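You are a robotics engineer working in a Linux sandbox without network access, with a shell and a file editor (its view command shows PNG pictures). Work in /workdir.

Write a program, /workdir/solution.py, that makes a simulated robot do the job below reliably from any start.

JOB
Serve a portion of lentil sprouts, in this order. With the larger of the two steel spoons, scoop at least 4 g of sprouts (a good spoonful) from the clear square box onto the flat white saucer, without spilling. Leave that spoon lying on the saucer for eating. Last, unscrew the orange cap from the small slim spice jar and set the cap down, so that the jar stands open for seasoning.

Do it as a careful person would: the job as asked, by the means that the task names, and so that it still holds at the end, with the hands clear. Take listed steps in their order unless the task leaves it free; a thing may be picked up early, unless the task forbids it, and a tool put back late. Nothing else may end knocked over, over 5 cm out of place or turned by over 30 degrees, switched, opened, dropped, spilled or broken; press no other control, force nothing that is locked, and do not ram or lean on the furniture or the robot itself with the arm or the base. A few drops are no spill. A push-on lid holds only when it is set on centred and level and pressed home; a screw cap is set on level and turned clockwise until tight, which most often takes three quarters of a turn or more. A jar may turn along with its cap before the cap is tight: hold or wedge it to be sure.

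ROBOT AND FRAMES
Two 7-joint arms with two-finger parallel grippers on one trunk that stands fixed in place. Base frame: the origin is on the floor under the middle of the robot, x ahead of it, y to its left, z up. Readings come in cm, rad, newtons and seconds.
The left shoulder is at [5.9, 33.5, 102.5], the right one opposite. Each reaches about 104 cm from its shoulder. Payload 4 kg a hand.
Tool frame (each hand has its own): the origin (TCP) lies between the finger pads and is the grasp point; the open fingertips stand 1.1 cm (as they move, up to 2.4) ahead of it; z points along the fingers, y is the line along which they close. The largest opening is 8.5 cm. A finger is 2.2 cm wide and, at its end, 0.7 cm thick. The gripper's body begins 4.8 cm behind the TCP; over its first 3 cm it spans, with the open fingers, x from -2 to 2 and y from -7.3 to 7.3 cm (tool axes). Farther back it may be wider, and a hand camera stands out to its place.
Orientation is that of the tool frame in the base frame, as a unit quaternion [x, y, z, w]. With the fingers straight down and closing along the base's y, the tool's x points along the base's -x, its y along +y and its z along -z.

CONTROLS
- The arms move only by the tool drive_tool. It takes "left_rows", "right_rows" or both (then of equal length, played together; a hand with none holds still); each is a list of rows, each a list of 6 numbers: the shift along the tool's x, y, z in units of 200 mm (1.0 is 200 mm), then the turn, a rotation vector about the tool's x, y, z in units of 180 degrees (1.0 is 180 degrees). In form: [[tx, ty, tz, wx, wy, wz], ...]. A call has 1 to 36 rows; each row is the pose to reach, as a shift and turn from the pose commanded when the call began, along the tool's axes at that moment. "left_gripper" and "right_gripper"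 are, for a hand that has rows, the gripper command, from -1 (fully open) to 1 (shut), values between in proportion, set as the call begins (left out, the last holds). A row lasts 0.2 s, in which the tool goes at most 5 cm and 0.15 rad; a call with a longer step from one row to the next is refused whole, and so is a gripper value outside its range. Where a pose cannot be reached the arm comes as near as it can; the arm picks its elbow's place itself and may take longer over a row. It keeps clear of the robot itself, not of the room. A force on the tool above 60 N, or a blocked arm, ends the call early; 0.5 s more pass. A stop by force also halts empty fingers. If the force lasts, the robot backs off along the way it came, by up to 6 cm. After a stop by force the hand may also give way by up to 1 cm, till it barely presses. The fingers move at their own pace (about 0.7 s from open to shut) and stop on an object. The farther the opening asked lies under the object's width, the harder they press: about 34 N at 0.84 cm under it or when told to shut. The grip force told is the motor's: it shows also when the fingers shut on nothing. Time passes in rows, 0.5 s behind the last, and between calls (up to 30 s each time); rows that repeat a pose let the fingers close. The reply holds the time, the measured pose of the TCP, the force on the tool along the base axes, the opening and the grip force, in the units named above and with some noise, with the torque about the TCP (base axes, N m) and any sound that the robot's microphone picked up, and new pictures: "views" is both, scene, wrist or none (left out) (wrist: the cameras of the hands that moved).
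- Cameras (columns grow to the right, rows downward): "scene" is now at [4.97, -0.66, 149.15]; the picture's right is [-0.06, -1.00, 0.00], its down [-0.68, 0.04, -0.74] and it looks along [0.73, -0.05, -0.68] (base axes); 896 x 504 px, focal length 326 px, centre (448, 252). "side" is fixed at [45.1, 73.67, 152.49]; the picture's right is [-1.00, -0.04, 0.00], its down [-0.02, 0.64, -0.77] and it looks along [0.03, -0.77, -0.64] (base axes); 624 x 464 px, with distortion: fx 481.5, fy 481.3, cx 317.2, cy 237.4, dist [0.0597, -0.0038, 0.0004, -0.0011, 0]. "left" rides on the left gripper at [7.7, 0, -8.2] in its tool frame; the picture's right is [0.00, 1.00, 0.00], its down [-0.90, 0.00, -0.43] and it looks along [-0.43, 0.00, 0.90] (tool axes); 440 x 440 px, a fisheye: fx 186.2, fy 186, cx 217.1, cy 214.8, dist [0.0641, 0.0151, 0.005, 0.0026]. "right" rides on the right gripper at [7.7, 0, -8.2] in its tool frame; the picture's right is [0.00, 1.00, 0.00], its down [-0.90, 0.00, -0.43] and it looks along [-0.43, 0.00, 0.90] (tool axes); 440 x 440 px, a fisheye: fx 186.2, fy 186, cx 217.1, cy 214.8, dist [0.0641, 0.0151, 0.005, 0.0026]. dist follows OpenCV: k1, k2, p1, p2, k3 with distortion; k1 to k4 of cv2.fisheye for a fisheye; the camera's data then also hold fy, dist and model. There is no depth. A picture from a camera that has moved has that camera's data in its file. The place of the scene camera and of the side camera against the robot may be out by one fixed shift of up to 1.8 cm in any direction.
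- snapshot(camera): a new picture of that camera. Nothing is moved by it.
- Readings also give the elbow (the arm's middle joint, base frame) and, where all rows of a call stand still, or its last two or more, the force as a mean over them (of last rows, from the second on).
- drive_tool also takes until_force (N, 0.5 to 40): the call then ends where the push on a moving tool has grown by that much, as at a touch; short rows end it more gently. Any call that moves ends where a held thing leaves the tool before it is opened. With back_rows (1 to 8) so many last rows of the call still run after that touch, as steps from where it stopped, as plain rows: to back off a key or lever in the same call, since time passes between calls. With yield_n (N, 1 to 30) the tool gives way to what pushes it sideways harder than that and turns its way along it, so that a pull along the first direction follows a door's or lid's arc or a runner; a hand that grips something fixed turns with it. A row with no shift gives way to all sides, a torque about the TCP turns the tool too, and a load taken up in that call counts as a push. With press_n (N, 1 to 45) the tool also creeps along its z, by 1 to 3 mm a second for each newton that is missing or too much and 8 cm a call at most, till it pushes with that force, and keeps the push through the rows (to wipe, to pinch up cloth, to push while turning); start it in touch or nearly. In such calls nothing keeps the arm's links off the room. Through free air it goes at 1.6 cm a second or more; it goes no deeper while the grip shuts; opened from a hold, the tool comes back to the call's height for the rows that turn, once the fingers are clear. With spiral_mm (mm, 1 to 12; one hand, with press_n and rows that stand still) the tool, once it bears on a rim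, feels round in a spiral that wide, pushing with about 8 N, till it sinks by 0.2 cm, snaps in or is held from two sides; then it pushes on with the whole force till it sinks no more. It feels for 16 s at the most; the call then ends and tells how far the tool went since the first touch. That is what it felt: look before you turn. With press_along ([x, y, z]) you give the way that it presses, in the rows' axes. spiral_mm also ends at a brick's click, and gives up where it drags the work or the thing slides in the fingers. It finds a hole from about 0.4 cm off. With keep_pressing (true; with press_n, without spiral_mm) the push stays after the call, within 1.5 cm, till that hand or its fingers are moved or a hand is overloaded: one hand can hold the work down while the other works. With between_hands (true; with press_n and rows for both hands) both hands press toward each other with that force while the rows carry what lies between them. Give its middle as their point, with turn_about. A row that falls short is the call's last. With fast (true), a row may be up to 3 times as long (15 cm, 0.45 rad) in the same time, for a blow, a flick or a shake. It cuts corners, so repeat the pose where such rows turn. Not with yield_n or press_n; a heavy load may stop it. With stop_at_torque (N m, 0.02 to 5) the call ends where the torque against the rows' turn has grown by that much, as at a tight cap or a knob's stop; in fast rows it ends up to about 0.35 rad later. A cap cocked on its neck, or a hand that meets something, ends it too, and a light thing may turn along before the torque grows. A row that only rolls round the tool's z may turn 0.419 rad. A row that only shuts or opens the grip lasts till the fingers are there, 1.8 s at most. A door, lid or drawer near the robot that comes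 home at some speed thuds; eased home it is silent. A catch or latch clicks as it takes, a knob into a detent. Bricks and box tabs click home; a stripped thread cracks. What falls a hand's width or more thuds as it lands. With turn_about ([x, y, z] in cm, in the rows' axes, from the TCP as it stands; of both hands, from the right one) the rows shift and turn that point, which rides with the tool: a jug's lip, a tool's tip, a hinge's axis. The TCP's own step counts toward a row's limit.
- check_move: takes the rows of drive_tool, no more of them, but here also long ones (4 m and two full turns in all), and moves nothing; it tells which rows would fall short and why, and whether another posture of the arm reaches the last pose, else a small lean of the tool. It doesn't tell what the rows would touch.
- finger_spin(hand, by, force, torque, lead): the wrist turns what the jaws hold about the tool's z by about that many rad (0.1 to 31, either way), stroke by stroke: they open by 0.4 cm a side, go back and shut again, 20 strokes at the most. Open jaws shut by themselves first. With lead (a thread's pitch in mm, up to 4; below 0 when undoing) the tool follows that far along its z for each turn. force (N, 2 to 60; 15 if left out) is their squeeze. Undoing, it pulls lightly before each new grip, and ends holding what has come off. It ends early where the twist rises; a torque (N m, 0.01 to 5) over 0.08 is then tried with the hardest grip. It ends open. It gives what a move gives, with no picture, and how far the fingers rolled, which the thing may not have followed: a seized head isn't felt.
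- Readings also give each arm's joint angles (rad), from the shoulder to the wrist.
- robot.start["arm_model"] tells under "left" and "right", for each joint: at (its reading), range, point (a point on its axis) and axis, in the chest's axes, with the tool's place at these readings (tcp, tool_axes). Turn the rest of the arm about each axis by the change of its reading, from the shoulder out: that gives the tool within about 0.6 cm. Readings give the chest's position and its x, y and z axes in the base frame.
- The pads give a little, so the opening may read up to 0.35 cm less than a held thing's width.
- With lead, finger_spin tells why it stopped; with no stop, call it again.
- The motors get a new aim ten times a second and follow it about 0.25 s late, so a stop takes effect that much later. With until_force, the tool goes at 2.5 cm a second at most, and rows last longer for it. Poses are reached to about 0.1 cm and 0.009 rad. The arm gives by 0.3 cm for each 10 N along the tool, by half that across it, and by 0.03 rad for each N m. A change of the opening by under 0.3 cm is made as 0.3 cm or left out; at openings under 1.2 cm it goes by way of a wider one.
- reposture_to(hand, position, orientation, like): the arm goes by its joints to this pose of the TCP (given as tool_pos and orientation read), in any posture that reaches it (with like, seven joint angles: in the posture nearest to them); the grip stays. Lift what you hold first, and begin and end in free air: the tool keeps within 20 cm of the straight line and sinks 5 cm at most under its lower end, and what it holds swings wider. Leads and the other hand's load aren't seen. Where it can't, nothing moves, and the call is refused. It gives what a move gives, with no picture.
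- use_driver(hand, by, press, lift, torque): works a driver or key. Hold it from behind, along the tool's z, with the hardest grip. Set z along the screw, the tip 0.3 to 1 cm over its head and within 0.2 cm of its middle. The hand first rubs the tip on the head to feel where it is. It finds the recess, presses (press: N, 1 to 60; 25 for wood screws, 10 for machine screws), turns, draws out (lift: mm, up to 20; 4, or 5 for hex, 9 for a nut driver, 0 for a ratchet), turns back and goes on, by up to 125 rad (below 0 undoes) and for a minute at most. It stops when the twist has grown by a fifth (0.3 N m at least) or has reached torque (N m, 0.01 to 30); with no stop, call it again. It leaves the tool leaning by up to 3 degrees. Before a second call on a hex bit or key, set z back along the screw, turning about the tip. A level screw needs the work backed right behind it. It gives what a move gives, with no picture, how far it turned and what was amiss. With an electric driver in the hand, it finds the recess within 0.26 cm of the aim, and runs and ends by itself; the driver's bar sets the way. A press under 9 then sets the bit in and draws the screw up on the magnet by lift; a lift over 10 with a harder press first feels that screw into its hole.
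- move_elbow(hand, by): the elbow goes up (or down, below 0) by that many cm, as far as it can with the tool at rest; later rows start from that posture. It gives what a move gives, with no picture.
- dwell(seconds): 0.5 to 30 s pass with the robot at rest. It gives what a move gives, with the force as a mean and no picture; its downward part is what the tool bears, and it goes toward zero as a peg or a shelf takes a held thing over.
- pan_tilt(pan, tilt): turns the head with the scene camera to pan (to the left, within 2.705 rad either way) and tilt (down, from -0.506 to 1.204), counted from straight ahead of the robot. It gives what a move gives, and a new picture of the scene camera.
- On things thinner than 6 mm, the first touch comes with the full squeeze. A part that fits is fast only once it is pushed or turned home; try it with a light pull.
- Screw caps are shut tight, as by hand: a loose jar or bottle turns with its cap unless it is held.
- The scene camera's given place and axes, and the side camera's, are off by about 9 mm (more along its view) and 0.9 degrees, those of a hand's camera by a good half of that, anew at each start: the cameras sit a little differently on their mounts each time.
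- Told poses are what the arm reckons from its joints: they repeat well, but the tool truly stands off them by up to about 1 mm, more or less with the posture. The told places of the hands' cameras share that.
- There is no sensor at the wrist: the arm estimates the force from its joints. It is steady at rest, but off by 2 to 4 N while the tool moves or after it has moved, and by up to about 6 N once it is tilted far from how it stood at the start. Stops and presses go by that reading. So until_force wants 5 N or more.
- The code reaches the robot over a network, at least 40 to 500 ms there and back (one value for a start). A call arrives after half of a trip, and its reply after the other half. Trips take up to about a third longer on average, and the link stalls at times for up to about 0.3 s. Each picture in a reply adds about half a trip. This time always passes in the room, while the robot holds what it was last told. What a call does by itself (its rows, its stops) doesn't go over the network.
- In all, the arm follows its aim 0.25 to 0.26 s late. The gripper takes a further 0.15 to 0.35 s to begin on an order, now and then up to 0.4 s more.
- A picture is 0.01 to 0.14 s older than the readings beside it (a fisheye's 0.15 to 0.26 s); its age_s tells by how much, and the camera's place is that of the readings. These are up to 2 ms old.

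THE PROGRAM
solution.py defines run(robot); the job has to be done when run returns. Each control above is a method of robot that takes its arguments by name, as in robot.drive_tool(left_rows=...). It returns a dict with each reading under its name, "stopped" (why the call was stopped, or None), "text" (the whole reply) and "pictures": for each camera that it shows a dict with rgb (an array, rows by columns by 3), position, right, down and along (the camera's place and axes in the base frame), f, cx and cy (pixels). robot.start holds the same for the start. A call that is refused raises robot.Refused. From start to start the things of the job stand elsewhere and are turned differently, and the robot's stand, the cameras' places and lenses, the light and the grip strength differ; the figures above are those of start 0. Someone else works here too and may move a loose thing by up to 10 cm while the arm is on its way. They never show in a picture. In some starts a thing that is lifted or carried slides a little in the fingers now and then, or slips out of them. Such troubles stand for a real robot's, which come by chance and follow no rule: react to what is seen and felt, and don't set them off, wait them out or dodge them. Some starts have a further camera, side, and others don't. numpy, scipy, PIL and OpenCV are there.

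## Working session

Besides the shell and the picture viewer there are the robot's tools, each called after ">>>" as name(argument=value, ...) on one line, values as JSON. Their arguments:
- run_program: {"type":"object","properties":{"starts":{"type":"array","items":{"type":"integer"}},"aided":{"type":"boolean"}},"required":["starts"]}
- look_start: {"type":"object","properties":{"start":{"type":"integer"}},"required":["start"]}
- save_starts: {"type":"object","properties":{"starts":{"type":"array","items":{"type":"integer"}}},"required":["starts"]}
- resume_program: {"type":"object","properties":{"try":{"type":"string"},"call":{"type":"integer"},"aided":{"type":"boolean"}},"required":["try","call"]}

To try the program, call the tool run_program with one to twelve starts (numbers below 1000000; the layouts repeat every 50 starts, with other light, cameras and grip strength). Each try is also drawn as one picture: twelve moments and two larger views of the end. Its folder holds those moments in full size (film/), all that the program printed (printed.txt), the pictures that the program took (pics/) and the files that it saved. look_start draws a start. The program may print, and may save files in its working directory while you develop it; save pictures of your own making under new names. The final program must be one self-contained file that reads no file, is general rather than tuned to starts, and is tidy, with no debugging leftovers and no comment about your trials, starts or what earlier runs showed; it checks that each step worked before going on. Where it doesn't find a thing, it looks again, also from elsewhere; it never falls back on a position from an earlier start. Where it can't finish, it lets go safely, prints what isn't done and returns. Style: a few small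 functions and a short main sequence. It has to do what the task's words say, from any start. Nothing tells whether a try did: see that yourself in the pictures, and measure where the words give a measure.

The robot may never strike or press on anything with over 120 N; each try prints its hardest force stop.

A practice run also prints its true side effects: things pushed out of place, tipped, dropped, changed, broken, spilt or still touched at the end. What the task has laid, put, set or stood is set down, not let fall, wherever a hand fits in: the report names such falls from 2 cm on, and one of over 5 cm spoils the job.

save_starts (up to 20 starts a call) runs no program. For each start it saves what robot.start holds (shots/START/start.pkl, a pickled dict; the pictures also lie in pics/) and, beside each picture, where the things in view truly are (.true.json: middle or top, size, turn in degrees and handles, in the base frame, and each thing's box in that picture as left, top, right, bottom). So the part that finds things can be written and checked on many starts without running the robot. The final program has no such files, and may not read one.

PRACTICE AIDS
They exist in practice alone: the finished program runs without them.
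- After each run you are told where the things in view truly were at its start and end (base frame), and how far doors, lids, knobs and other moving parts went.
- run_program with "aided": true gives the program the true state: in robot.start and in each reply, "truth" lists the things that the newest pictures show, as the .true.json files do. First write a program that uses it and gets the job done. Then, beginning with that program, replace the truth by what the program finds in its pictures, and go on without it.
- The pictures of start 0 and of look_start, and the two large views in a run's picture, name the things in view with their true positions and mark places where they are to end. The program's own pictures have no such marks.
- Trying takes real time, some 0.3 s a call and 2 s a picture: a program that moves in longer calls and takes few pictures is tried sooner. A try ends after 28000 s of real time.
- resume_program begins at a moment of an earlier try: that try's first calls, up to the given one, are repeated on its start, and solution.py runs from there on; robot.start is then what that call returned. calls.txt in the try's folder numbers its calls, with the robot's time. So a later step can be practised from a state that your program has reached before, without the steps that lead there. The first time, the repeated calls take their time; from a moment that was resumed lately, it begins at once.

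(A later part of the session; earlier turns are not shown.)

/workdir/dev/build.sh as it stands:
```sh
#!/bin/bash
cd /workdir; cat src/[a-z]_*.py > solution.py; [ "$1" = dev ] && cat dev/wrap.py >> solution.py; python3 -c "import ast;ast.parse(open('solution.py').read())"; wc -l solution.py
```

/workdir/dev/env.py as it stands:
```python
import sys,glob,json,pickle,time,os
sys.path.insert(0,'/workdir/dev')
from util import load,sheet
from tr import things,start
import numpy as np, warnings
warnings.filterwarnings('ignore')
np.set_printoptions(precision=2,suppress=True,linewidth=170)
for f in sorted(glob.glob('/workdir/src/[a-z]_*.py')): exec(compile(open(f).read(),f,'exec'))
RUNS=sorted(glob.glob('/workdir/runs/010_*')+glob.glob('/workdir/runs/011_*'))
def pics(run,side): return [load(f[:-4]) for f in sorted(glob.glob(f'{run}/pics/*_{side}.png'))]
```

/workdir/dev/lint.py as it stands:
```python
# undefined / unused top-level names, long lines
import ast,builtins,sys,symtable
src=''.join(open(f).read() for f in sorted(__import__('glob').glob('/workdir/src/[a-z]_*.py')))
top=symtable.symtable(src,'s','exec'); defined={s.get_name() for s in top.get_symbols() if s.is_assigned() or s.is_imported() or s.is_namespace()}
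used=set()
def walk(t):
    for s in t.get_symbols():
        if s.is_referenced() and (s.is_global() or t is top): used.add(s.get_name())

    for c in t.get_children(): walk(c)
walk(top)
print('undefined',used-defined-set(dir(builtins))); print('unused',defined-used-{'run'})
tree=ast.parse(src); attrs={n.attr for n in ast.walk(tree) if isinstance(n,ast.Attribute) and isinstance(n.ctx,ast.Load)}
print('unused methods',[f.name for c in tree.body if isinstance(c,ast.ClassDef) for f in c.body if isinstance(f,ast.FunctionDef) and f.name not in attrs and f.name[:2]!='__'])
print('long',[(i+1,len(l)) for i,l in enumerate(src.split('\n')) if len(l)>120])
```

```bash
cd /workdir; cat src/g_jar.py; grep -n "spice jar" runs/032_start223/log.txt | cut -c1-260 | head -20
```

```text
# ---------------------------------------------------------------- the jar

JAR_OPENING = 6.0
STROKE = deg(40)                # of the hand on the cap, to each side of the holding hand's heading


def jar_stages(heading):
    """Tool poses in the jar's frame that lead to a hold on its body from the side."""
    return [Pose(height * UP - back * unit(heading), hand(heading, deg(72)))
            for back, height in ((8, 13), (4.5, 7), (0.8, 4.3))]


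def plan_jar_grasp(kitchen):
    """The stages that take the jar with the most room to spare."""
    arm, jar, points, found = kitchen.right, kitchen.where[JAR], hand_points(JAR_OPENING), []
    for swing in deg(range(-80, 100, 4)):
        stages = jar_stages(arm.outward(jar.place) + swing)
        tools = [jar @ stage for stage in stages]
        room = kitchen.room(np.vstack([tool.carry(points) for tool in tools[1:]]), JAR)
        if room > -1.5:
            cost = 0.8 * abs(swing - 0.7) - min(room, 2.0) + 1.5 * (not all(map(arm.at_ease, tools)))
            found.append((cost, swing, stages, tools))
    for _, _, stages, tools in sorted(found):
        if arm.reaches(tools):
            return stages, None
    raise Trouble('the hand finds no way to take the jar')


def take_jar(kitchen):
    """Close the right hand on the jar; returns the jar's pose, which is given the hand's heading."""
    arm = kitchen.right
    arm.rise(16)
    kitchen.approach(arm, JAR, lambda: plan_jar_grasp(kitchen), JAR_OPENING, slack=0.7)
    arm.grip(4.0, 4.7)
    return Pose(kitchen.where[JAR].place, turned(arm.pose.heading))


def jar_way(kitchen, grasp, start, goal, ground):
    """A height to carry the jar at, and the poses that it goes through: the lowest way that is free, bowed or not."""
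    points, parts, line = grasp.carry(hand_points(4.3)), np.linspace(0, 1, 12), goal.place - start.place
    headings = start.heading + parts * wrap(goal.heading - start.heading)
    aside = np.outer(np.sin(np.pi * parts), np.cross(line, UP) / max(np.linalg.norm(line), 10))
    straight = start.place + np.outer(parts, line)
    for height, bow in itertools.product((1, 2, 3, 5, 7), (0, 2, -2, 4, -4, 6, -6)):
        places = straight + bow * aside
        if ground(np.vstack([places, places + 4.5 * np.sign(bow) * aside])).min() > 3:
            way = list(map(Pose, places, map(turned, headings)))
            rooms = [kitchen.room(jar.carry(points) + height * UP, JAR) for jar in way]
            if min(rooms) > min(rooms[0], rooms[-1], 1.0) - 0.3:
                return height, way
    return 11, list(map(Pose, straight, map(turned, headings)))


def work_place(kitchen, grasp, jar, ground):
    """A pose for the jar in the open, near its own place, at which both hands can work."""
    holder, turner, points, found = kitchen.right, kitchen.left, hand_points(4.3), []
    spots = grid(jar.place, (24, 32), 2.0, 0.0).reshape(-1, 3)
    for spot, space in zip(spots, ground(spots)):
        if space > 5 and turner.at_ease(Pose(spot + 14 * UP, hand(1.2))):
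            for turn in deg(range(-40, 61, 10)):
                place = Pose(spot, turned(jar.heading + turn))
                tool = place @ grasp
                if deg(30) < tool.heading < deg(100) and holder.at_ease(tool):
                    room = min(kitchen.room(tool.carry(points), JAR), 2)
                    if room > 0:
                        cost = 0.15 * apart(spot, jar.place) + 0.5 * abs(turn) - 0.5 * min(space, 9) - room
                        found.append((cost, len(found), place))
    found = [(cost + jar_way(kitchen, grasp, jar, place, ground)[0], k, place) for cost, k, place in sorted(found)[:30]]
    for _, _, place in sorted(found):
        if holder.reaches([place @ grasp]):
            return place
    raise Trouble('there is no free place to open the jar at')


def cap_place(kitchen, grasp, way_back, ground):
    """The tool's pose for setting the cap down near the jar, clear of the hand that holds it and of its way back."""
    arm, points, found = kitchen.left, hand_points(5.5), []
    holder = np.vstack([grasp.carry(hand_points(JAR_OPENING))] + [ring(2.2, 8) + height * UP for height in (0, 5, 10)])
    holding = KDTree(way_back[0].carry(holder))
    passing = KDTree(np.vstack([jar.carry(holder[holder[:, 2] < 6])[:, :2] for jar in way_back]))
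    spots = grid(way_back[0].place, (24, 24), 2.0, 0.0).reshape(-1, 3)
    spaces = np.minimum(ground(spots), passing.query(spots[:, :2])[0])
    for (spot, space), heading in itertools.product(zip(spots, spaces), deg([60, 90, 120])):
        tool = Pose(spot + 2.3 * UP, hand(heading))
        if space > 3.5 and kitchen.room(spot[None], JAR) > 3.5 and arm.at_ease(tool.moved(11 * UP)):
            swept = np.vstack([tool.carry(points) + height * UP for height in (0, 5, 11)])
            if kitchen.room(swept, JAR) > 1.5 and holding.query(swept, distance_upper_bound=3)[0].min() >= 3:
                covered = np.mean(ground(swept[swept[:, 2] < TOP + 10]) < 1)
                cost = 0.3 * apart(spot, way_back[0].place) + 0.1 * spot[0] + 10 * covered - min(space, 5)
                found.append((cost, len(found), tool))
    for _, _, tool in sorted(found)[:20]:
        if arm.reaches([tool.moved(11 * UP), tool]):
            return tool
    raise Trouble('there is no free spot for the cap')


def jar_in_hand(arm, grasp):
    """The pose of the jar as the hand that holds it sees it."""
    jar, rated = fit(arm.view(), JAR, arm.pose @ grasp.inverse(), [0.8, 0.8, 0.8, 0, 0, 0])
    if rated < JAR.need:
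        raise Trouble('the cap is not seen in front of the hand that holds the jar')
    return jar


def unscrew(turner, jar):
    """Turn the cap of the jar that one hand holds, stroke by stroke, until it lifts off."""
    first, last = (hand(jar.heading + swing) for swing in (-STROKE, STROKE))
    place = jar.place + 10.8 * UP
    turner.go(Pose(place + [-5, 9, 6], first), Pose(place + 3.2 * UP, first), step=3.0, opening=6.0)
    for stroke in range(12):
        turner.go(Pose(place, first), step=1.5, turn=0.4 if stroke else 0.14)
        turner.grip(3.5, 4.15)
        place = place + 0.07 * UP
        turner.go(Pose(place, last), turn=0.25 if stroke else 0.1)
        if stroke >= 3:
            if not turner.shift(2.2 * UP, step=0.25, touch=10):
                return
            turner.go(Pose(place, last))
        turner.release(1.5)
    raise Trouble('the cap does not come off')


def cap_is_down(kitchen):
    """Whether the cap is seen to lie on the counter."""
    views = kitchen.sweep(kitchen.left)
    kitchen.left.park()
    return (patches(views, orange, 1.0, 1.2) & kitchen.bare & ~around([kitchen.jar_home.place], 4)).any()


def open_jar(kitchen):
    """Stand the jar where both hands reach it, unscrew the cap, set it down and put the jar back."""
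    holder, turner = kitchen.right, kitchen.left
    if kitchen.cap_is_off and cap_is_down(kitchen):
        return
    if kitchen.in_doubt:
        kitchen.survey([BOX, SAUCER, JAR])
    jar = take_jar(kitchen)
    home = kitchen.jar_home = kitchen.jar_home or jar
    grasp, ground = jar.inverse() @ holder.pose, kitchen.free_ground([home.place, jar.place], 6.5)
    place = work_place(kitchen, grasp, jar, ground)
    height_there, way_there = jar_way(kitchen, grasp, jar, place, ground)
    height_back, way_back = jar_way(kitchen, grasp, place, home, ground)
    spot = cap_place(kitchen, grasp, way_back, ground)
    holder.set_down(height_there, *[pose @ grasp for pose in way_there])
    jar = jar_in_hand(holder, grasp)
    holder.rest = height_back, *[pose @ grasp for pose in way_back]
    unscrew(turner, jar)
    kitchen.cap_is_off, turner.rest = True, (11, spot)
    turner.put_down()
    turner.confirm('cap', at(spot.place, 1.8))
    turner.park()
    holder.put_down()
    holder.go(home @ jar_stages(0.0)[0], step=2.0, exact=False)
    holder.confirm('jar', at(home.place, 6.3))
    holder.rise(20)


24: 27  46.0 SURVEY spice jar true [61.0, 34.0, 99.4] y127.0 t0 err [-0.23 -0.07  0.  ]
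92: 88 160.3 SURVEY spice jar true [61.0, 34.0, 99.4] y127.0 t0 err [-0.27 -0.11  0.  ]
178:145 258.8 LOOK spice jar off 0.2 true [61.0, 34.0, 99.4] y127.0 t0 err [-0.09 -0.23  0.  ] r0.59 n1 
181:147 260.6 LOOK spice jar off 0.1 true [61.0, 34.0, 99.4] y127.0 t0 err [-0.16 -0.23  0.  ] r0.81 n1 
184:149 262.1 LOOK spice jar off 0.2 true [61.0, 34.0, 99.4] y127.0 t0 err [ 0.  -0.2  0. ] r0.88 n1 
193:156 277.5 INHAND spice jar true [69.0, 25.7, 99.5] y178.0 t1 err [ 0.02 -0.46  2.8 ] r-0.10 shift [-0.   -0.48 -1.15]
201:163 292.4 END {'spoon': ([48.1, 21.7, 91.8], 19.0, 5), 'sprout box': ([50.0, 3.0, 93.3], -90.0, 0), 'saucer': ([53.6, 21.6, 90.9], 90.0, 0), 'spice jar': ([68.7, 25.7, 95.0], 178.0, 0), 'lid': ([68.7, 25.7, 99.4], 178.0, 0)}
```

View /workdir/runs/033_start223/film.png

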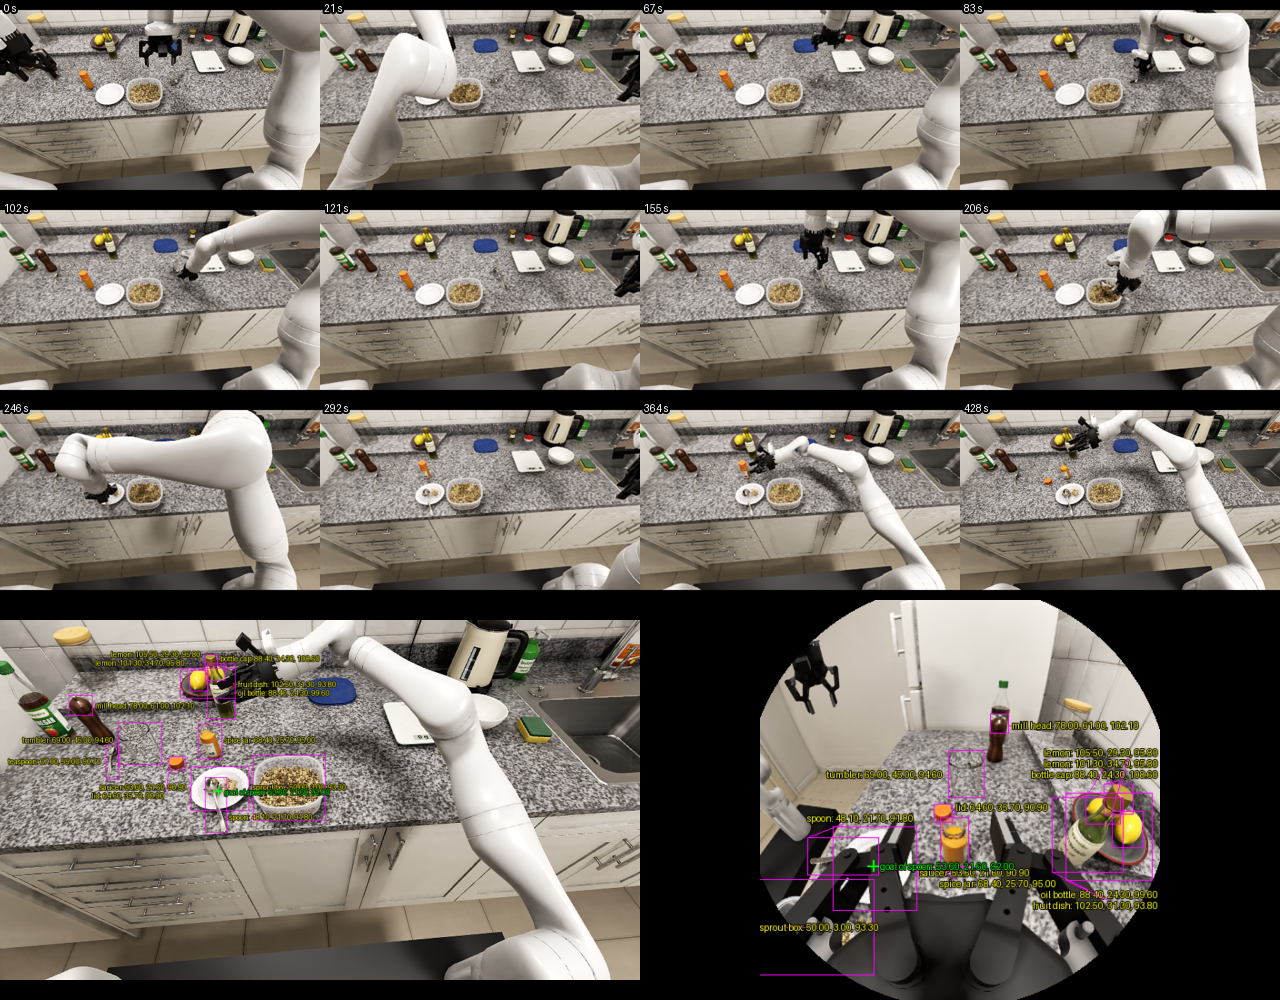

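```bash
cd /workdir; dev/build.sh dev; timeout 500 python3 dev/t_mock.py 3 2>&1 | tail -8; python3 dev/lint.py 2>&1 | tail
```

```text
1297 solution.py
3 0 135 214 99 [ 30.   50.  114.   -0.    0.   -0.9] [ 75.79  -8.09 110.     1.13  -0.55   1.12]
undefined set()
unused {'spoon_press'}
unused methods []
long []
```

>>> run_program(starts=[231,232,233,234,235,236,237,238,239,273,323,278], aided=true)

```text
start 231: the program ran to its end; ended at 245 s after 130 calls; force stops 0; side effects: none; picture: runs/034_start231/film.png
truly, at the start (base frame, cm): spoon middle [44.6, -27.9, 90.9], turned -146.0 degrees; sprout box middle [46.0, -2.2, 93.3], turned -90.0 degrees; saucer middle [45.6, 24.1, 90.9], turned -47.0 degrees; spice jar middle [72.0, 11.0, 95.0], turned -152.0 degrees; lid middle [72.0, 11.0, 99.4], turned -152.0 degrees; kitchen scale tare button middle [58.9, -38.7, 91.9], slid to -0.0 (shut 0.0, open 0.2); tumbler middle [65.0, 39.8, 94.6], turned -90.0 degrees; kitchen scale middle [67.5, -33.2, 90.9], turned -90.0 degrees; bottle cap middle [78.4, 29.3, 108.6], turned -70.0 degrees; oil bottle middle [78.4, 29.3, 99.6], turned -70.0 degrees; teaspoon middle [63.0, 49.8, 90.7], turned 10.0 degrees
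truly, at the end (base frame, cm): spoon middle [40.5, 23.7, 91.8], turned 25.0 degrees; sprout box middle [46.0, -2.2, 93.3], turned -90.0 degrees; saucer middle [45.6, 24.1, 90.9], turned -47.0 degrees; spice jar middle [72.0, 10.9, 95.0], turned -152.0 degrees; lid middle [56.1, 17.1, 90.9], turned 173.0 degrees; bottle cap middle [78.4, 29.3, 108.6], turned -70.0 degrees; box lid middle [90.0, -8.0, 90.5], turned -90.0 degrees; oil bottle middle [78.4, 29.3, 99.6], turned -70.0 degrees; cupboard lamp switch rocker middle [108.4, -8.0, 114.3], turned to -7.0 degrees (shut -7.0, open 7.0); tumbler middle [65.0, 39.8, 94.6], turned -90.0 degrees; kitchen scale middle [67.5, -33.2, 90.9], turned -90.0 degrees; jar lid middle [95.0, -28.5, 97.4], turned -90.0 degrees; teaspoon middle [63.0, 49.8, 90.7], turned 10.0 degrees; lemon middle [95.5, 34.3, 95.8], turned 50.0 degrees; top counter drawer middle [52.7, 58.0, 77.8], slid to 0.0 (shut 0.0, open 47.5); fruit dish middle [92.5, 36.3, 93.8], turned -90.0 degrees
truly, parts that move: kitchen scale tare button slides from 0 (shut) to 2 (open) mm: -0 at the start, -0 to -0 on the way, -0 at the end; top counter drawer slides from 0 (shut) to 475 (open) mm: 0 at the start, 0 to 0 on the way, 0 at the end; mill head turns from 0 (shut) to 360 (open) degrees: 0 at the start, 0 to 0 on the way, 0 at the end; kettle switch turns from 0 (shut) to 14 (open) degrees: 0 at the start, 0 to 0 on the way, 0 at the end; dial turns from 0 (shut) to 355 (open) degrees: 0 at the start, 0 to 0 on the way, 0 at the end; kettle lid turns from 0 (shut) to 82 (open) degrees: -0 at the start, -0 to -0 on the way, -0 at the end; cupboard lamp switch rocker turns from -7 (shut) to 7 (open) degrees: -7 at the start, -7 to -7 on the way, -7 at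 the end

start 232: the program ran to its end; ended at 242 s after 133 calls; force stops 0; side effects: none; picture: runs/034_start232/film.png
truly, at the start (base frame, cm): spoon middle [49.4, -30.0, 90.9], turned 118.0 degrees; sprout box middle [56.0, -0.4, 93.3], turned -90.0 degrees; saucer middle [48.7, 23.4, 90.9], turned 0.0 degrees; spice jar middle [80.6, 20.0, 95.0], turned 97.0 degrees
truly, at the end (base frame, cm): spoon middle [42.6, 22.8, 91.7], turned 24.0 degrees; sprout box middle [56.0, -0.4, 93.3], turned -90.0 degrees; saucer middle [48.7, 23.4, 90.9], turned 0.0 degrees; spice jar middle [80.6, 19.9, 95.0], turned 95.0 degrees; bottle cap middle [88.4, 29.3, 108.6], turned -70.0 degrees; oil bottle middle [88.4, 29.3, 99.6], turned -70.0 degrees; tumbler middle [75.0, 41.6, 94.6], turned -90.0 degrees; lid middle [64.6, 38.1, 90.9], turned 7.0 degrees; box lid middle [100.0, -8.0, 90.5], turned -90.0 degrees; fruit dish middle [102.5, 36.3, 93.8], turned -90.0 degrees; lemon middle [105.5, 34.3, 95.8], turned 50.0 degrees; lemon middle [101.3, 39.7, 95.8], turned -10.0 degrees; teaspoon middle [73.0, 51.6, 90.7], turned 10.0 degrees; cupboard lamp switch rocker middle [118.4, -8.0, 114.3], turned to -7.0 degrees (shut -7.0, open 7.0)
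truly, parts that move: mill head turns from 0 (shut) to 360 (open) degrees: 0 at the start, 0 to 0 on the way, 0 at the end; top counter drawer slides from 0 (shut) to 475 (open) mm: 0 at the start, 0 to 0 on the way, 0 at the end; kitchen scale tare button slides from 0 (shut) to 2 (open) mm: -0 at the start, -0 to -0 on the way, -0 at the end; right bowl cupboard door turns from 0 (shut) to 108 (open) degrees: 0 at the start, 0 to 0 on the way, 0 at the end; second counter drawer slides from 0 (shut) to 475 (open) mm: 0 at the start, 0 to 0 on the way, 0 at the end; cupboard lamp switch rocker turns from -7 (shut) to 7 (open) degrees: -7 at the start, -7 to -7 on the way, -7 at the end

start 233: the program ran to its end; ended at 405 s after 195 calls; force stops 0; side effects: none; picture: runs/034_start233/film.png
truly, at the start (base frame, cm): spoon middle [39.4, -34.8, 90.9], turned -174.0 degrees; sprout box middle [46.0, -3.5, 93.3], turned -90.0 degrees; saucer middle [46.0, 15.5, 90.9], turned -90.0 degrees; spice jar middle [66.5, 3.2, 95.0], turned 20.0 degrees; lid middle [66.5, 3.2, 99.4], turned 20.0 degrees; kitchen scale tare button middle [58.9, -38.7, 91.9], slid to -0.0 (shut 0.0, open 0.2); tumbler middle [65.0, 38.5, 94.6], turned -90.0 degrees; kitchen scale middle [67.5, -33.2, 90.9], turned -90.0 degrees; bottle cap middle [78.4, 29.3, 108.6], turned -70.0 degrees; oil bottle middle [78.4, 29.3, 99.6], turned -70.0 degrees; teaspoon middle [63.0, 48.5, 90.7], turned 10.0 degrees
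truly, at the end (base frame, cm): spoon middle [40.2, 15.1, 91.7], turned 20.0 degrees; sprout box middle [46.0, -3.5, 93.3], turned -90.0 degrees; saucer middle [46.0, 15.5, 90.9], turned -90.0 degrees; spice jar middle [66.6, 3.2, 95.0], turned 19.0 degrees; lid middle [60.8, 17.0, 90.9], turned -19.0 degrees; box lid middle [90.0, -8.0, 90.5], turned -90.0 degrees; kitchen scale middle [67.5, -33.2, 90.9], turned -90.0 degrees; bottle cap middle [78.4, 29.3, 108.6], turned -70.0 degrees; oil bottle middle [78.4, 29.3, 99.6], turned -70.0 degrees; kitchen scale tare button middle [58.9, -38.7, 91.9], slid to -0.0 (shut 0.0, open 0.2); lentil jar middle [95.0, -28.5, 93.9], turned -90.0 degrees; teaspoon middle [63.0, 48.5, 90.7], turned 10.0 degrees; tumbler middle [65.0, 38.5, 94.6], turned -90.0 degrees; top counter drawer middle [52.7, 58.0, 77.8], slid to 0.0 (shut 0.0, open 47.5); cupboard lamp switch rocker middle [108.4, -8.0, 114.3], turned to -7.0 degrees (shut -7.0, open 7.0)
truly, parts that move: kitchen scale tare button slides from 0 (shut) to 2 (open) mm: -0 at the start, -0 to -0 on the way, -0 at the end; top counter drawer slides from 0 (shut) to 475 (open) mm: 0 at the start, 0 to 0 on the way, 0 at the end; mill head turns from 0 (shut) to 360 (open) degrees: 0 at the start, 0 to 0 on the way, 0 at the end; kettle switch turns from 0 (shut) to 14 (open) degrees: 0 at the start, 0 to 0 on the way, 0 at the end; dial turns from 0 (shut) to 355 (open) degrees: 0 at the start, 0 to 0 on the way, 0 at the end; kettle lid turns from 0 (shut) to 82 (open) degrees: -0 at the start, -0 to -0 on the way, -0 at the end; right bowl cupboard door turns from 0 (shut) to 108 (open) degrees: 0 at the start, 0 to 0 on the way, 0 at the end; left bowl cupboard door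 turns from 0 (shut) to 108 (open) degrees: 0 at the start, 0 to 0 on the way, 0 at the end
Trouble: the right hand has lost what it held

start 234: the program ran to its end; ended at 257 s after 136 calls; force stops 0; side effects: none; picture: runs/034_start234/film.png
truly, at the start (base frame, cm): spoon middle [57.4, -17.0, 90.9], turned -92.0 degrees; sprout box middle [49.4, 5.6, 93.3], turned -1.0 degrees; saucer middle [50.3, 25.7, 90.9], turned -179.0 degrees; spice jar middle [74.2, 32.6, 95.0], turned 62.0 degrees; tumbler middle [62.9, 40.0, 94.6], turned -90.0 degrees; lid middle [74.2, 32.6, 99.4], turned 62.0 degrees; teaspoon middle [60.9, 50.0, 90.7], turned 10.0 degrees
truly, at the end (base frame, cm): spoon middle [45.2, 25.7, 91.8], turned 23.0 degrees; sprout box middle [49.4, 5.6, 93.3], turned -1.0 degrees; saucer middle [50.3, 25.7, 90.9], turned -179.0 degrees; spice jar middle [74.2, 32.6, 95.0], turned 62.0 degrees; bottle cap middle [83.4, 19.3, 108.6], turned -70.0 degrees; oil bottle middle [83.4, 19.3, 99.6], turned -70.0 degrees; tumbler middle [62.9, 40.0, 94.6], turned -90.0 degrees; lemon middle [96.3, 29.7, 95.8], turned -10.0 degrees; lid middle [44.0, 36.9, 90.9], turned 26.0 degrees; fruit dish middle [97.5, 26.3, 93.8], turned -90.0 degrees; lemon middle [100.5, 24.3, 95.8], turned 50.0 degrees; mill head middle [71.9, 56.0, 102.1], turned to 0.0 degrees (shut 0.0, open 360.0); teaspoon middle [60.9, 50.0, 90.7], turned 10.0 degrees; pepper mill middle [71.9, 56.0, 95.1], turned -90.0 degrees; top counter drawer middle [57.7, 48.0, 77.8], slid to 0.0 (shut 0.0, open 47.5); lid middle [75.0, 69.0, 112.7], turned -80.0 degrees
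truly, parts that move: mill head turns from 0 (shut) to 360 (open) degrees: 0 at the start, 0 to 0 on the way, 0 at the end; kitchen scale tare button slides from 0 (shut) to 2 (open) mm: -0 at the start, -0 to -0 on the way, -0 at the end; top counter drawer slides from 0 (shut) to 475 (open) mm: 0 at the start, 0 to 0 on the way, 0 at the end; second counter drawer slides from 0 (shut) to 475 (open) mm: 0 at the start, 0 to 0 on the way, 0 at the end

start 235: the program ran to its end; ended at 257 s after 130 calls; force stops 0; side effects: none; picture: runs/034_start235/film.png
truly, at the start (base frame, cm): spoon middle [37.1, -19.2, 90.9], turned -24.0 degrees; sprout box middle [46.0, -0.8, 93.3], turned -90.0 degrees; saucer middle [46.9, 21.7, 90.9], turned -163.0 degrees; spice jar middle [64.4, 1.9, 95.0], turned -23.0 degrees; lid middle [64.4, 1.9, 99.4], turned -23.0 degrees; tumbler middle [65.0, 41.2, 94.6], turned -90.0 degrees; bottle cap middle [78.4, 24.3, 108.6], turned -70.0 degrees; oil bottle middle [78.4, 24.3, 99.6], turned -70.0 degrees; teaspoon middle [63.0, 51.2, 90.7], turned 10.0 degrees
truly, at the end (base frame, cm): spoon middle [41.0, 21.4, 91.8], turned 28.0 degrees; sprout box middle [46.0, -0.8, 93.3], turned -90.0 degrees; saucer middle [46.9, 21.7, 90.9], turned -163.0 degrees; spice jar middle [64.4, 2.0, 95.0], turned -23.0 degrees; lid middle [60.2, 17.8, 90.9], turned -74.0 degrees; box lid middle [90.0, -13.0, 90.5], turned -90.0 degrees; bottle cap middle [78.4, 24.3, 108.6], turned -70.0 degrees; oil bottle middle [78.4, 24.3, 99.6], turned -70.0 degrees; kitchen scale middle [67.5, -38.2, 90.9], turned -90.0 degrees; tumbler middle [65.0, 41.2, 94.6], turned -90.0 degrees; kitchen scale tare button middle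 [58.9, -43.7, 91.9], slid to -0.0 (shut 0.0, open 0.2); teaspoon middle [63.0, 51.2, 90.7], turned 10.0 degrees; top counter drawer middle [52.7, 53.0, 77.8], slid to 0.0 (shut 0.0, open 47.5); lentil jar middle [95.0, -33.5, 93.9], turned -90.0 degrees
truly, parts that move: top counter drawer slides from 0 (shut) to 475 (open) mm: 0 at the start, 0 to 0 on the way, 0 at the end; kitchen scale tare button slides from 0 (shut) to 2 (open) mm: -0 at the start, -0 to -0 on the way, -0 at the end; mill head turns from 0 (shut) to 360 (open) degrees: 0 at the start, 0 to 0 on the way, 0 at the end; kettle switch turns from 0 (shut) to 14 (open) degrees: 0 at the start, 0 to 0 on the way, 0 at the end; dial turns from 0 (shut) to 355 (open) degrees: 0 at the start, 0 to 0 on the way, 0 at the end

start 236: the program ran to its end; ended at 228 s after 138 calls; force stops 0; side effects: none; picture: runs/034_start236/film.png
truly, at the start (base frame, cm): spoon middle [36.8, -26.3, 90.9], turned 150.0 degrees; sprout box middle [46.0, 1.8, 93.3], turned -90.0 degrees; saucer middle [47.0, 25.0, 90.9], turned -4.0 degrees; spice jar middle [68.5, 17.3, 95.0], turned 68.0 degrees; lid middle [68.5, 17.3, 99.4], turned 68.0 degrees; tumbler middle [65.0, 43.8, 94.6], turned -90.0 degrees; bottle cap middle [78.4, 29.3, 108.6], turned -70.0 degrees; oil bottle middle [78.4, 29.3, 99.6], turned -70.0 degrees
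truly, at the end (base frame, cm): spoon middle [41.5, 24.6, 91.8], turned 25.0 degrees; sprout box middle [46.0, 1.8, 93.3], turned -90.0 degrees; saucer middle [47.0, 25.0, 90.9], turned -4.0 degrees; spice jar middle [68.6, 17.4, 95.0], turned 68.0 degrees; bottle cap middle [78.4, 29.3, 108.6], turned -70.0 degrees; oil bottle middle [78.4, 29.3, 99.6], turned -70.0 degrees; lid middle [62.4, 27.3, 90.9], turned 29.0 degrees; box lid middle [90.0, -8.0, 90.5], turned -90.0 degrees; tumbler middle [65.0, 43.8, 94.6], turned -90.0 degrees; fruit dish middle [92.5, 36.3, 93.8], turned -90.0 degrees; lemon middle [95.5, 34.3, 95.8], turned 50.0 degrees; lemon middle [91.3, 39.7, 95.8], turned -10.0 degrees; teaspoon middle [63.0, 53.8, 90.7], turned 10.0 degrees; top counter drawer middle [52.7, 58.0, 77.8], slid to 0.0 (shut 0.0, open 47.5)
truly, parts that move: top counter drawer slides from 0 (shut) to 475 (open) mm: 0 at the start, 0 to 0 on the way, 0 at the end; kitchen scale tare button slides from 0 (shut) to 2 (open) mm: -0 at the start, -0 to -0 on the way, -0 at the end; mill head turns from 0 (shut) to 360 (open) degrees: 0 at the start, 0 to 0 on the way, 0 at the end; kettle switch turns from 0 (shut) to 14 (open) degrees: 0 at the start, 0 to 0 on the way, 0 at the end; dial turns from 0 (shut) to 355 (open) degrees: 0 at the start, 0 to 0 on the way, 0 at the end; kettle lid turns from 0 (shut) to 82 (open) degrees: -0 at the start, -0 to -0 on the way, -0 at the end; right bowl cupboard door turns from 0 (shut) to 108 (open) degrees: 0 at the start, 0 to 0 on the way, 0 at the end

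start 237: the program ran to its end; ended at 248 s after 130 calls; force stops 0; side effects: none; picture: runs/034_start237/film.png
truly, at the start (base frame, cm): spoon middle [45.0, -26.2, 90.9], turned 113.0 degrees; sprout box middle [50.5, 5.0, 93.3], turned -178.0 degrees; saucer middle [47.0, 24.2, 90.9], turned -1.0 degrees; spice jar middle [77.5, 6.9, 95.0], turned 150.0 degrees; kitchen scale tare button middle [63.9, -38.7, 91.9], slid to -0.0 (shut 0.0, open 0.2); lid middle [77.5, 6.9, 99.4], turned 150.0 degrees; kitchen scale middle [72.5, -33.2, 90.9], turned -90.0 degrees
truly, at the end (base frame, cm): spoon middle [41.6, 23.8, 91.8], turned 24.0 degrees; sprout box middle [50.5, 5.0, 93.3], turned -178.0 degrees; saucer middle [47.0, 24.2, 90.9], turned -1.0 degrees; spice jar middle [77.6, 6.9, 95.0], turned 149.0 degrees; box lid middle [95.0, -8.0, 90.5], turned -90.0 degrees; bottle cap middle [83.4, 29.3, 108.6], turned -70.0 degrees; oil bottle middle [83.4, 29.3, 99.6], turned -70.0 degrees; lid middle [63.5, 26.9, 90.9], turned 60.0 degrees; kitchen scale middle [72.5, -33.2, 90.9], turned -90.0 degrees; cupboard lamp switch rocker middle [113.4, -8.0, 114.3], turned to -7.0 degrees (shut -7.0, open 7.0); lentil jar middle [100.0, -28.5, 93.9], turned -90.0 degrees; kitchen scale tare button middle [63.9, -38.7, 91.9], slid to -0.0 (shut 0.0, open 0.2)
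truly, parts that move: kitchen scale tare button slides from 0 (shut) to 2 (open) mm: -0 at the start, -0 to -0 on the way, -0 at the end; mill head turns from 0 (shut) to 360 (open) degrees: 0 at the start, 0 to 0 on the way, 0 at the end; top counter drawer slides from 0 (shut) to 475 (open) mm: 0 at the start, 0 to 0 on the way, 0 at the end; kettle switch turns from 0 (shut) to 14 (open) degrees: 0 at the start, 0 to 0 on the way, 0 at the end; dial turns from 0 (shut) to 355 (open) degrees: 0 at the start, 0 to 0 on the way, 0 at the end; right bowl cupboard door turns from 0 (shut) to 108 (open) degrees: 0 at the start, 0 to 0 on the way, 0 at the end; cupboard lamp switch rocker turns from -7 (shut) to 7 (open) degrees: -7 at the start, -7 to -7 on the way, -7 at the end

start 238: the program ran to its end; ended at 251 s after 130 calls; force stops 0; side effects: none; picture: runs/034_start238/film.png
truly, at the start (base frame, cm): spoon middle [45.1, -18.0, 90.9], turned 174.0 degrees; sprout box middle [50.8, -2.0, 93.3], turned 161.0 degrees; saucer middle [44.4, 24.5, 90.9], turned 99.0 degrees; spice jar middle [73.7, 21.4, 95.0], turned 153.0 degrees; lid middle [73.7, 21.4, 99.4], turned 153.0 degrees; tumbler middle [70.0, 37.3, 94.6], turned -90.0 degrees
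truly, at the end (base frame, cm): spoon middle [38.8, 23.9, 91.8], turned 27.0 degrees; sprout box middle [50.8, -2.0, 93.3], turned 161.0 degrees; saucer middle [44.4, 24.5, 90.9], turned 99.0 degrees; spice jar middle [73.7, 21.3, 95.0], turned 154.0 degrees; bottle cap middle [83.4, 24.3, 108.6], turned -70.0 degrees; oil bottle middle [83.4, 24.3, 99.6], turned -70.0 degrees; lid middle [59.8, 29.2, 90.9], turned 85.0 degrees; tumbler middle [70.0, 37.3, 94.6], turned -90.0 degrees; fruit dish middle [97.5, 31.3, 93.8], turned -90.0 degrees; lemon middle [96.3, 34.7, 95.8], turned -10.0 degrees; lemon middle [100.5, 29.3, 95.8], turned 50.0 degrees; teaspoon middle [68.0, 47.3, 90.7], turned 10.0 degrees; box lid middle [95.0, -13.0, 90.5], turned -90.0 degrees; mill head middle [79.0, 53.3, 102.1], turned to 0.0 degrees (shut 0.0, open 360.0); pepper mill middle [79.0, 53.3, 95.1], turned -90.0 degrees
truly, parts that move: kitchen scale tare button slides from 0 (shut) to 2 (open) mm: -0 at the start, -0 to -0 on the way, -0 at the end; mill head turns from 0 (shut) to 360 (open) degrees: 0 at the start, 0 to 0 on the way, 0 at the end; top counter drawer slides from 0 (shut) to 475 (open) mm: 0 at the start, 0 to 0 on the way, 0 at the end; dial turns from 0 (shut) to 355 (open) degrees: 0 at the start, 0 to 0 on the way, 0 at the end; second counter drawer slides from 0 (shut) to 475 (open) mm: 0 at the start, 0 to 0 on the way, 0 at the end

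start 239: the program ran to its end; ended at 260 s after 130 calls; force stops 0; side effects: none; picture: runs/034_start239/film.png
truly, at the start (base frame, cm): spoon middle [50.6, -28.8, 90.9], turned 154.0 degrees; sprout box middle [51.4, -7.4, 93.3], turned -162.0 degrees; saucer middle [55.7, 19.8, 90.9], turned -108.0 degrees; spice jar middle [71.7, 23.9, 95.0], turned 148.0 degrees; lid middle [71.7, 23.9, 99.4], turned 148.0 degrees; tumbler middle [70.0, 37.1, 94.6], turned -90.0 degrees; bottle cap middle [83.4, 24.3, 108.6], turned -70.0 degrees
truly, at the end (base frame, cm): spoon middle [49.2, 19.9, 91.7], turned 17.0 degrees; sprout box middle [51.4, -7.4, 93.3], turned -162.0 degrees; saucer middle [55.7, 19.8, 90.9], turned -108.0 degrees; spice jar middle [71.9, 23.9, 95.0], turned 148.0 degrees; bottle cap middle [83.4, 24.3, 108.6], turned -70.0 degrees; oil bottle middle [83.4, 24.3, 99.6], turned -70.0 degrees; tumbler middle [70.0, 37.1, 94.6], turned -90.0 degrees; lid middle [61.7, 34.0, 90.9], turned 33.0 degrees; lemon middle [96.3, 34.7, 95.8], turned -10.0 degrees; fruit dish middle [97.5, 31.3, 93.8], turned -90.0 degrees; lemon middle [100.5, 29.3, 95.8], turned 50.0 degrees; teaspoon middle [68.0, 47.1, 90.7], turned 10.0 degrees; mill head middle [79.0, 53.1, 102.1], turned to 0.0 degrees (shut 0.0, open 360.0); pepper mill middle [79.0, 53.1, 95.1], turned -90.0 degrees; box lid middle [95.0, -13.0, 90.5], turned -90.0 degrees
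truly, parts that move: kitchen scale tare button slides from 0 (shut) to 2 (open) mm: -0 at the start, -0 to -0 on the way, -0 at the end; mill head turns from 0 (shut) to 360 (open) degrees: 0 at the start, 0 to 0 on the way, 0 at the end; top counter drawer slides from 0 (shut) to 475 (open) mm: 0 at the start, 0 to 0 on the way, 0 at the end; dial turns from 0 (shut) to 355 (open) degrees: 0 at the start, 0 to 0 on the way, 0 at the end; second counter drawer slides from 0 (shut) to 475 (open) mm: 0 at the start, 0 to 0 on the way, 0 at the end

start 273: the program ran to its end; ended at 261 s after 149 calls; force stops 0; side effects: spilled 4 ml or g; something was spilt; picture: runs/034_start273/film.png
truly, at the start (base frame, cm): spoon middle [65.4, -18.0, 90.9], turned 138.0 degrees; sprout box middle [50.0, 3.0, 93.3], turned -90.0 degrees; saucer middle [53.6, 21.6, 90.9], turned 90.0 degrees; spice jar middle [61.0, 34.0, 95.0], turned 127.0 degrees; lid middle [61.0, 34.0, 99.4], turned 127.0 degrees; kitchen scale tare button middle [68.9, -43.7, 91.9], slid to -0.0 (shut 0.0, open 0.2); tumbler middle [69.0, 45.0, 94.6], turned -90.0 degrees
truly, at the end (base frame, cm): spoon middle [45.7, 21.5, 91.5], turned 29.0 degrees; sprout box middle [50.0, 3.0, 93.3], turned -90.0 degrees; saucer middle [53.6, 21.6, 90.9], turned 90.0 degrees; spice jar middle [60.9, 33.9, 95.0], turned 127.0 degrees; lid middle [68.8, 28.1, 90.9], turned 102.0 degrees; tumbler middle [69.0, 45.0, 94.6], turned -90.0 degrees; teaspoon middle [67.0, 55.0, 90.7], turned 10.0 degrees; bottle cap middle [88.4, 24.3, 108.6], turned -70.0 degrees; mill head middle [78.0, 61.0, 102.1], turned to 0.0 degrees (shut 0.0, open 360.0); oil bottle middle [88.4, 24.3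, 99.6], turned -70.0 degrees; top counter drawer middle [62.7, 53.0, 77.8], slid to 0.0 (shut 0.0, open 47.5); pepper mill middle [78.0, 61.0, 95.1], turned -90.0 degrees
truly, parts that move: kitchen scale tare button slides from 0 (shut) to 2 (open) mm: -0 at the start, -0 to -0 on the way, -0 at the end; mill head turns from 0 (shut) to 360 (open) degrees: 0 at the start, 0 to 0 on the way, 0 at the end; top counter drawer slides from 0 (shut) to 475 (open) mm: 0 at the start, 0 to 0 on the way, 0 at the end; dial turns from 0 (shut) to 355 (open) degrees: 0 at the start, 0 to 0 on the way, 0 at the end; second counter drawer slides from 0 (shut) to 475 (open) mm: 0 at the start, 0 to 0 on the way, 0 at the end

start 323: the program ran to its end; ended at 264 s after 150 calls; force stops 0; side effects: none; picture: runs/034_start323/film.png
truly, at the start (base frame, cm): spoon middle [65.4, -18.0, 90.9], turned 138.0 degrees; sprout box middle [50.0, 3.0, 93.3], turned -90.0 degrees; saucer middle [53.6, 21.6, 90.9], turned 90.0 degrees; spice jar middle [61.0, 34.0, 95.0], turned 127.0 degrees; kitchen scale tare button middle [68.9, -43.7, 91.9], slid to -0.0 (shut 0.0, open 0.2); cereal bowl middle [76.0, -58.0, 93.4], turned -90.0 degrees; sponge middle [70.0, -74.5, 91.6]; lid middle [61.0, 34.0, 99.4], turned 127.0 degrees; kitchen scale middle [77.5, -38.2, 90.9], turned -90.0 degrees
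truly, at the end (base frame, cm): spoon middle [48.0, 22.0, 91.8], turned 21.0 degrees; sprout box middle [50.0, 3.0, 93.3], turned -90.0 degrees; saucer middle [53.6, 21.6, 90.9], turned 90.0 degrees; spice jar middle [60.7, 33.9, 95.0], turned 132.0 degrees; lid middle [68.7, 30.1, 90.9], turned 105.0 degrees; tumbler middle [69.0, 45.0, 94.6], turned -90.0 degrees; teaspoon middle [67.0, 55.0, 90.7], turned 10.0 degrees; bottle cap middle [88.4, 24.3, 108.6], turned -70.0 degrees; mill head middle [78.0, 61.0, 102.1], turned to 0.0 degrees (shut 0.0, open 360.0); oil bottle middle [88.4, 24.3, 99.6], turned -70.0 degrees; top counter drawer middle [62.7, 53.0, 77.8], slid to 0.0 (shut 0.0, open 47.5); pepper mill middle [78.0, 61.0, 95.1], turned -90.0 degrees
truly, parts that move: kitchen scale tare button slides from 0 (shut) to 2 (open) mm: -0 at the start, -0 to -0 on the way, -0 at the end; mill head turns from 0 (shut) to 360 (open) degrees: 0 at the start, 0 to 0 on the way, 0 at the end; top counter drawer slides from 0 (shut) to 475 (open) mm: 0 at the start, 0 to 0 on the way, 0 at the end; dial turns from 0 (shut) to 355 (open) degrees: 0 at the start, 0 to 0 on the way, 0 at the end; second counter drawer slides from 0 (shut) to 475 (open) mm: 0 at the start, 0 to 0 on the way, 0 at the end

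start 278: the program ran to its end; ended at 219 s after 131 calls; force stops 0; side effects: none; picture: runs/034_start278/film.png
truly, at the start (base frame, cm): spoon middle [65.0, -16.0, 90.9], turned 18.0 degrees; sprout box middle [48.0, 3.0, 93.3], turned -90.0 degrees; saucer middle [53.5, 25.9, 90.9], turned -129.0 degrees; spice jar middle [61.0, 11.0, 95.0], turned 4.0 degrees; lid middle [61.0, 11.0, 99.4], turned 4.0 degrees; tumbler middle [67.0, 45.0, 94.6], turned -90.0 degrees; kitchen scale tare button middle [68.9, -43.7, 91.9], slid to -0.0 (shut 0.0, open 0.2)
truly, at the end (base frame, cm): spoon middle [48.2, 26.1, 91.8], turned 21.0 degrees; sprout box middle [47.7, 3.1, 93.3], turned -88.0 degrees; saucer middle [53.5, 25.9, 90.9], turned -129.0 degrees; spice jar middle [60.9, 10.9, 95.0], turned 6.0 degrees; lid middle [69.1, 25.3, 90.9], turned -126.0 degrees; bottle cap middle [88.4, 24.3, 108.6], turned -70.0 degrees; oil bottle middle [88.4, 24.3, 99.6], turned -70.0 degrees; tumbler middle [67.0, 45.0, 94.6], turned -90.0 degrees; box lid middle [100.0, -13.0, 90.5], turned -90.0 degrees; teaspoon middle [65.0, 55.0, 90.7], turned 10.0 degrees
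truly, parts that move: kitchen scale tare button slides from 0 (shut) to 2 (open) mm: -0 at the start, -0 to -0 on the way, -0 at the end; top counter drawer slides from 0 (shut) to 475 (open) mm: 0 at the start, 0 to 0 on the way, 0 at the end; mill head turns from 0 (shut) to 360 (open) degrees: 0 at the start, 0 to 0 on the way, 0 at the end; second counter drawer slides from 0 (shut) to 475 (open) mm: 0 at the start, 0 to 0 on the way, 0 at the end
```

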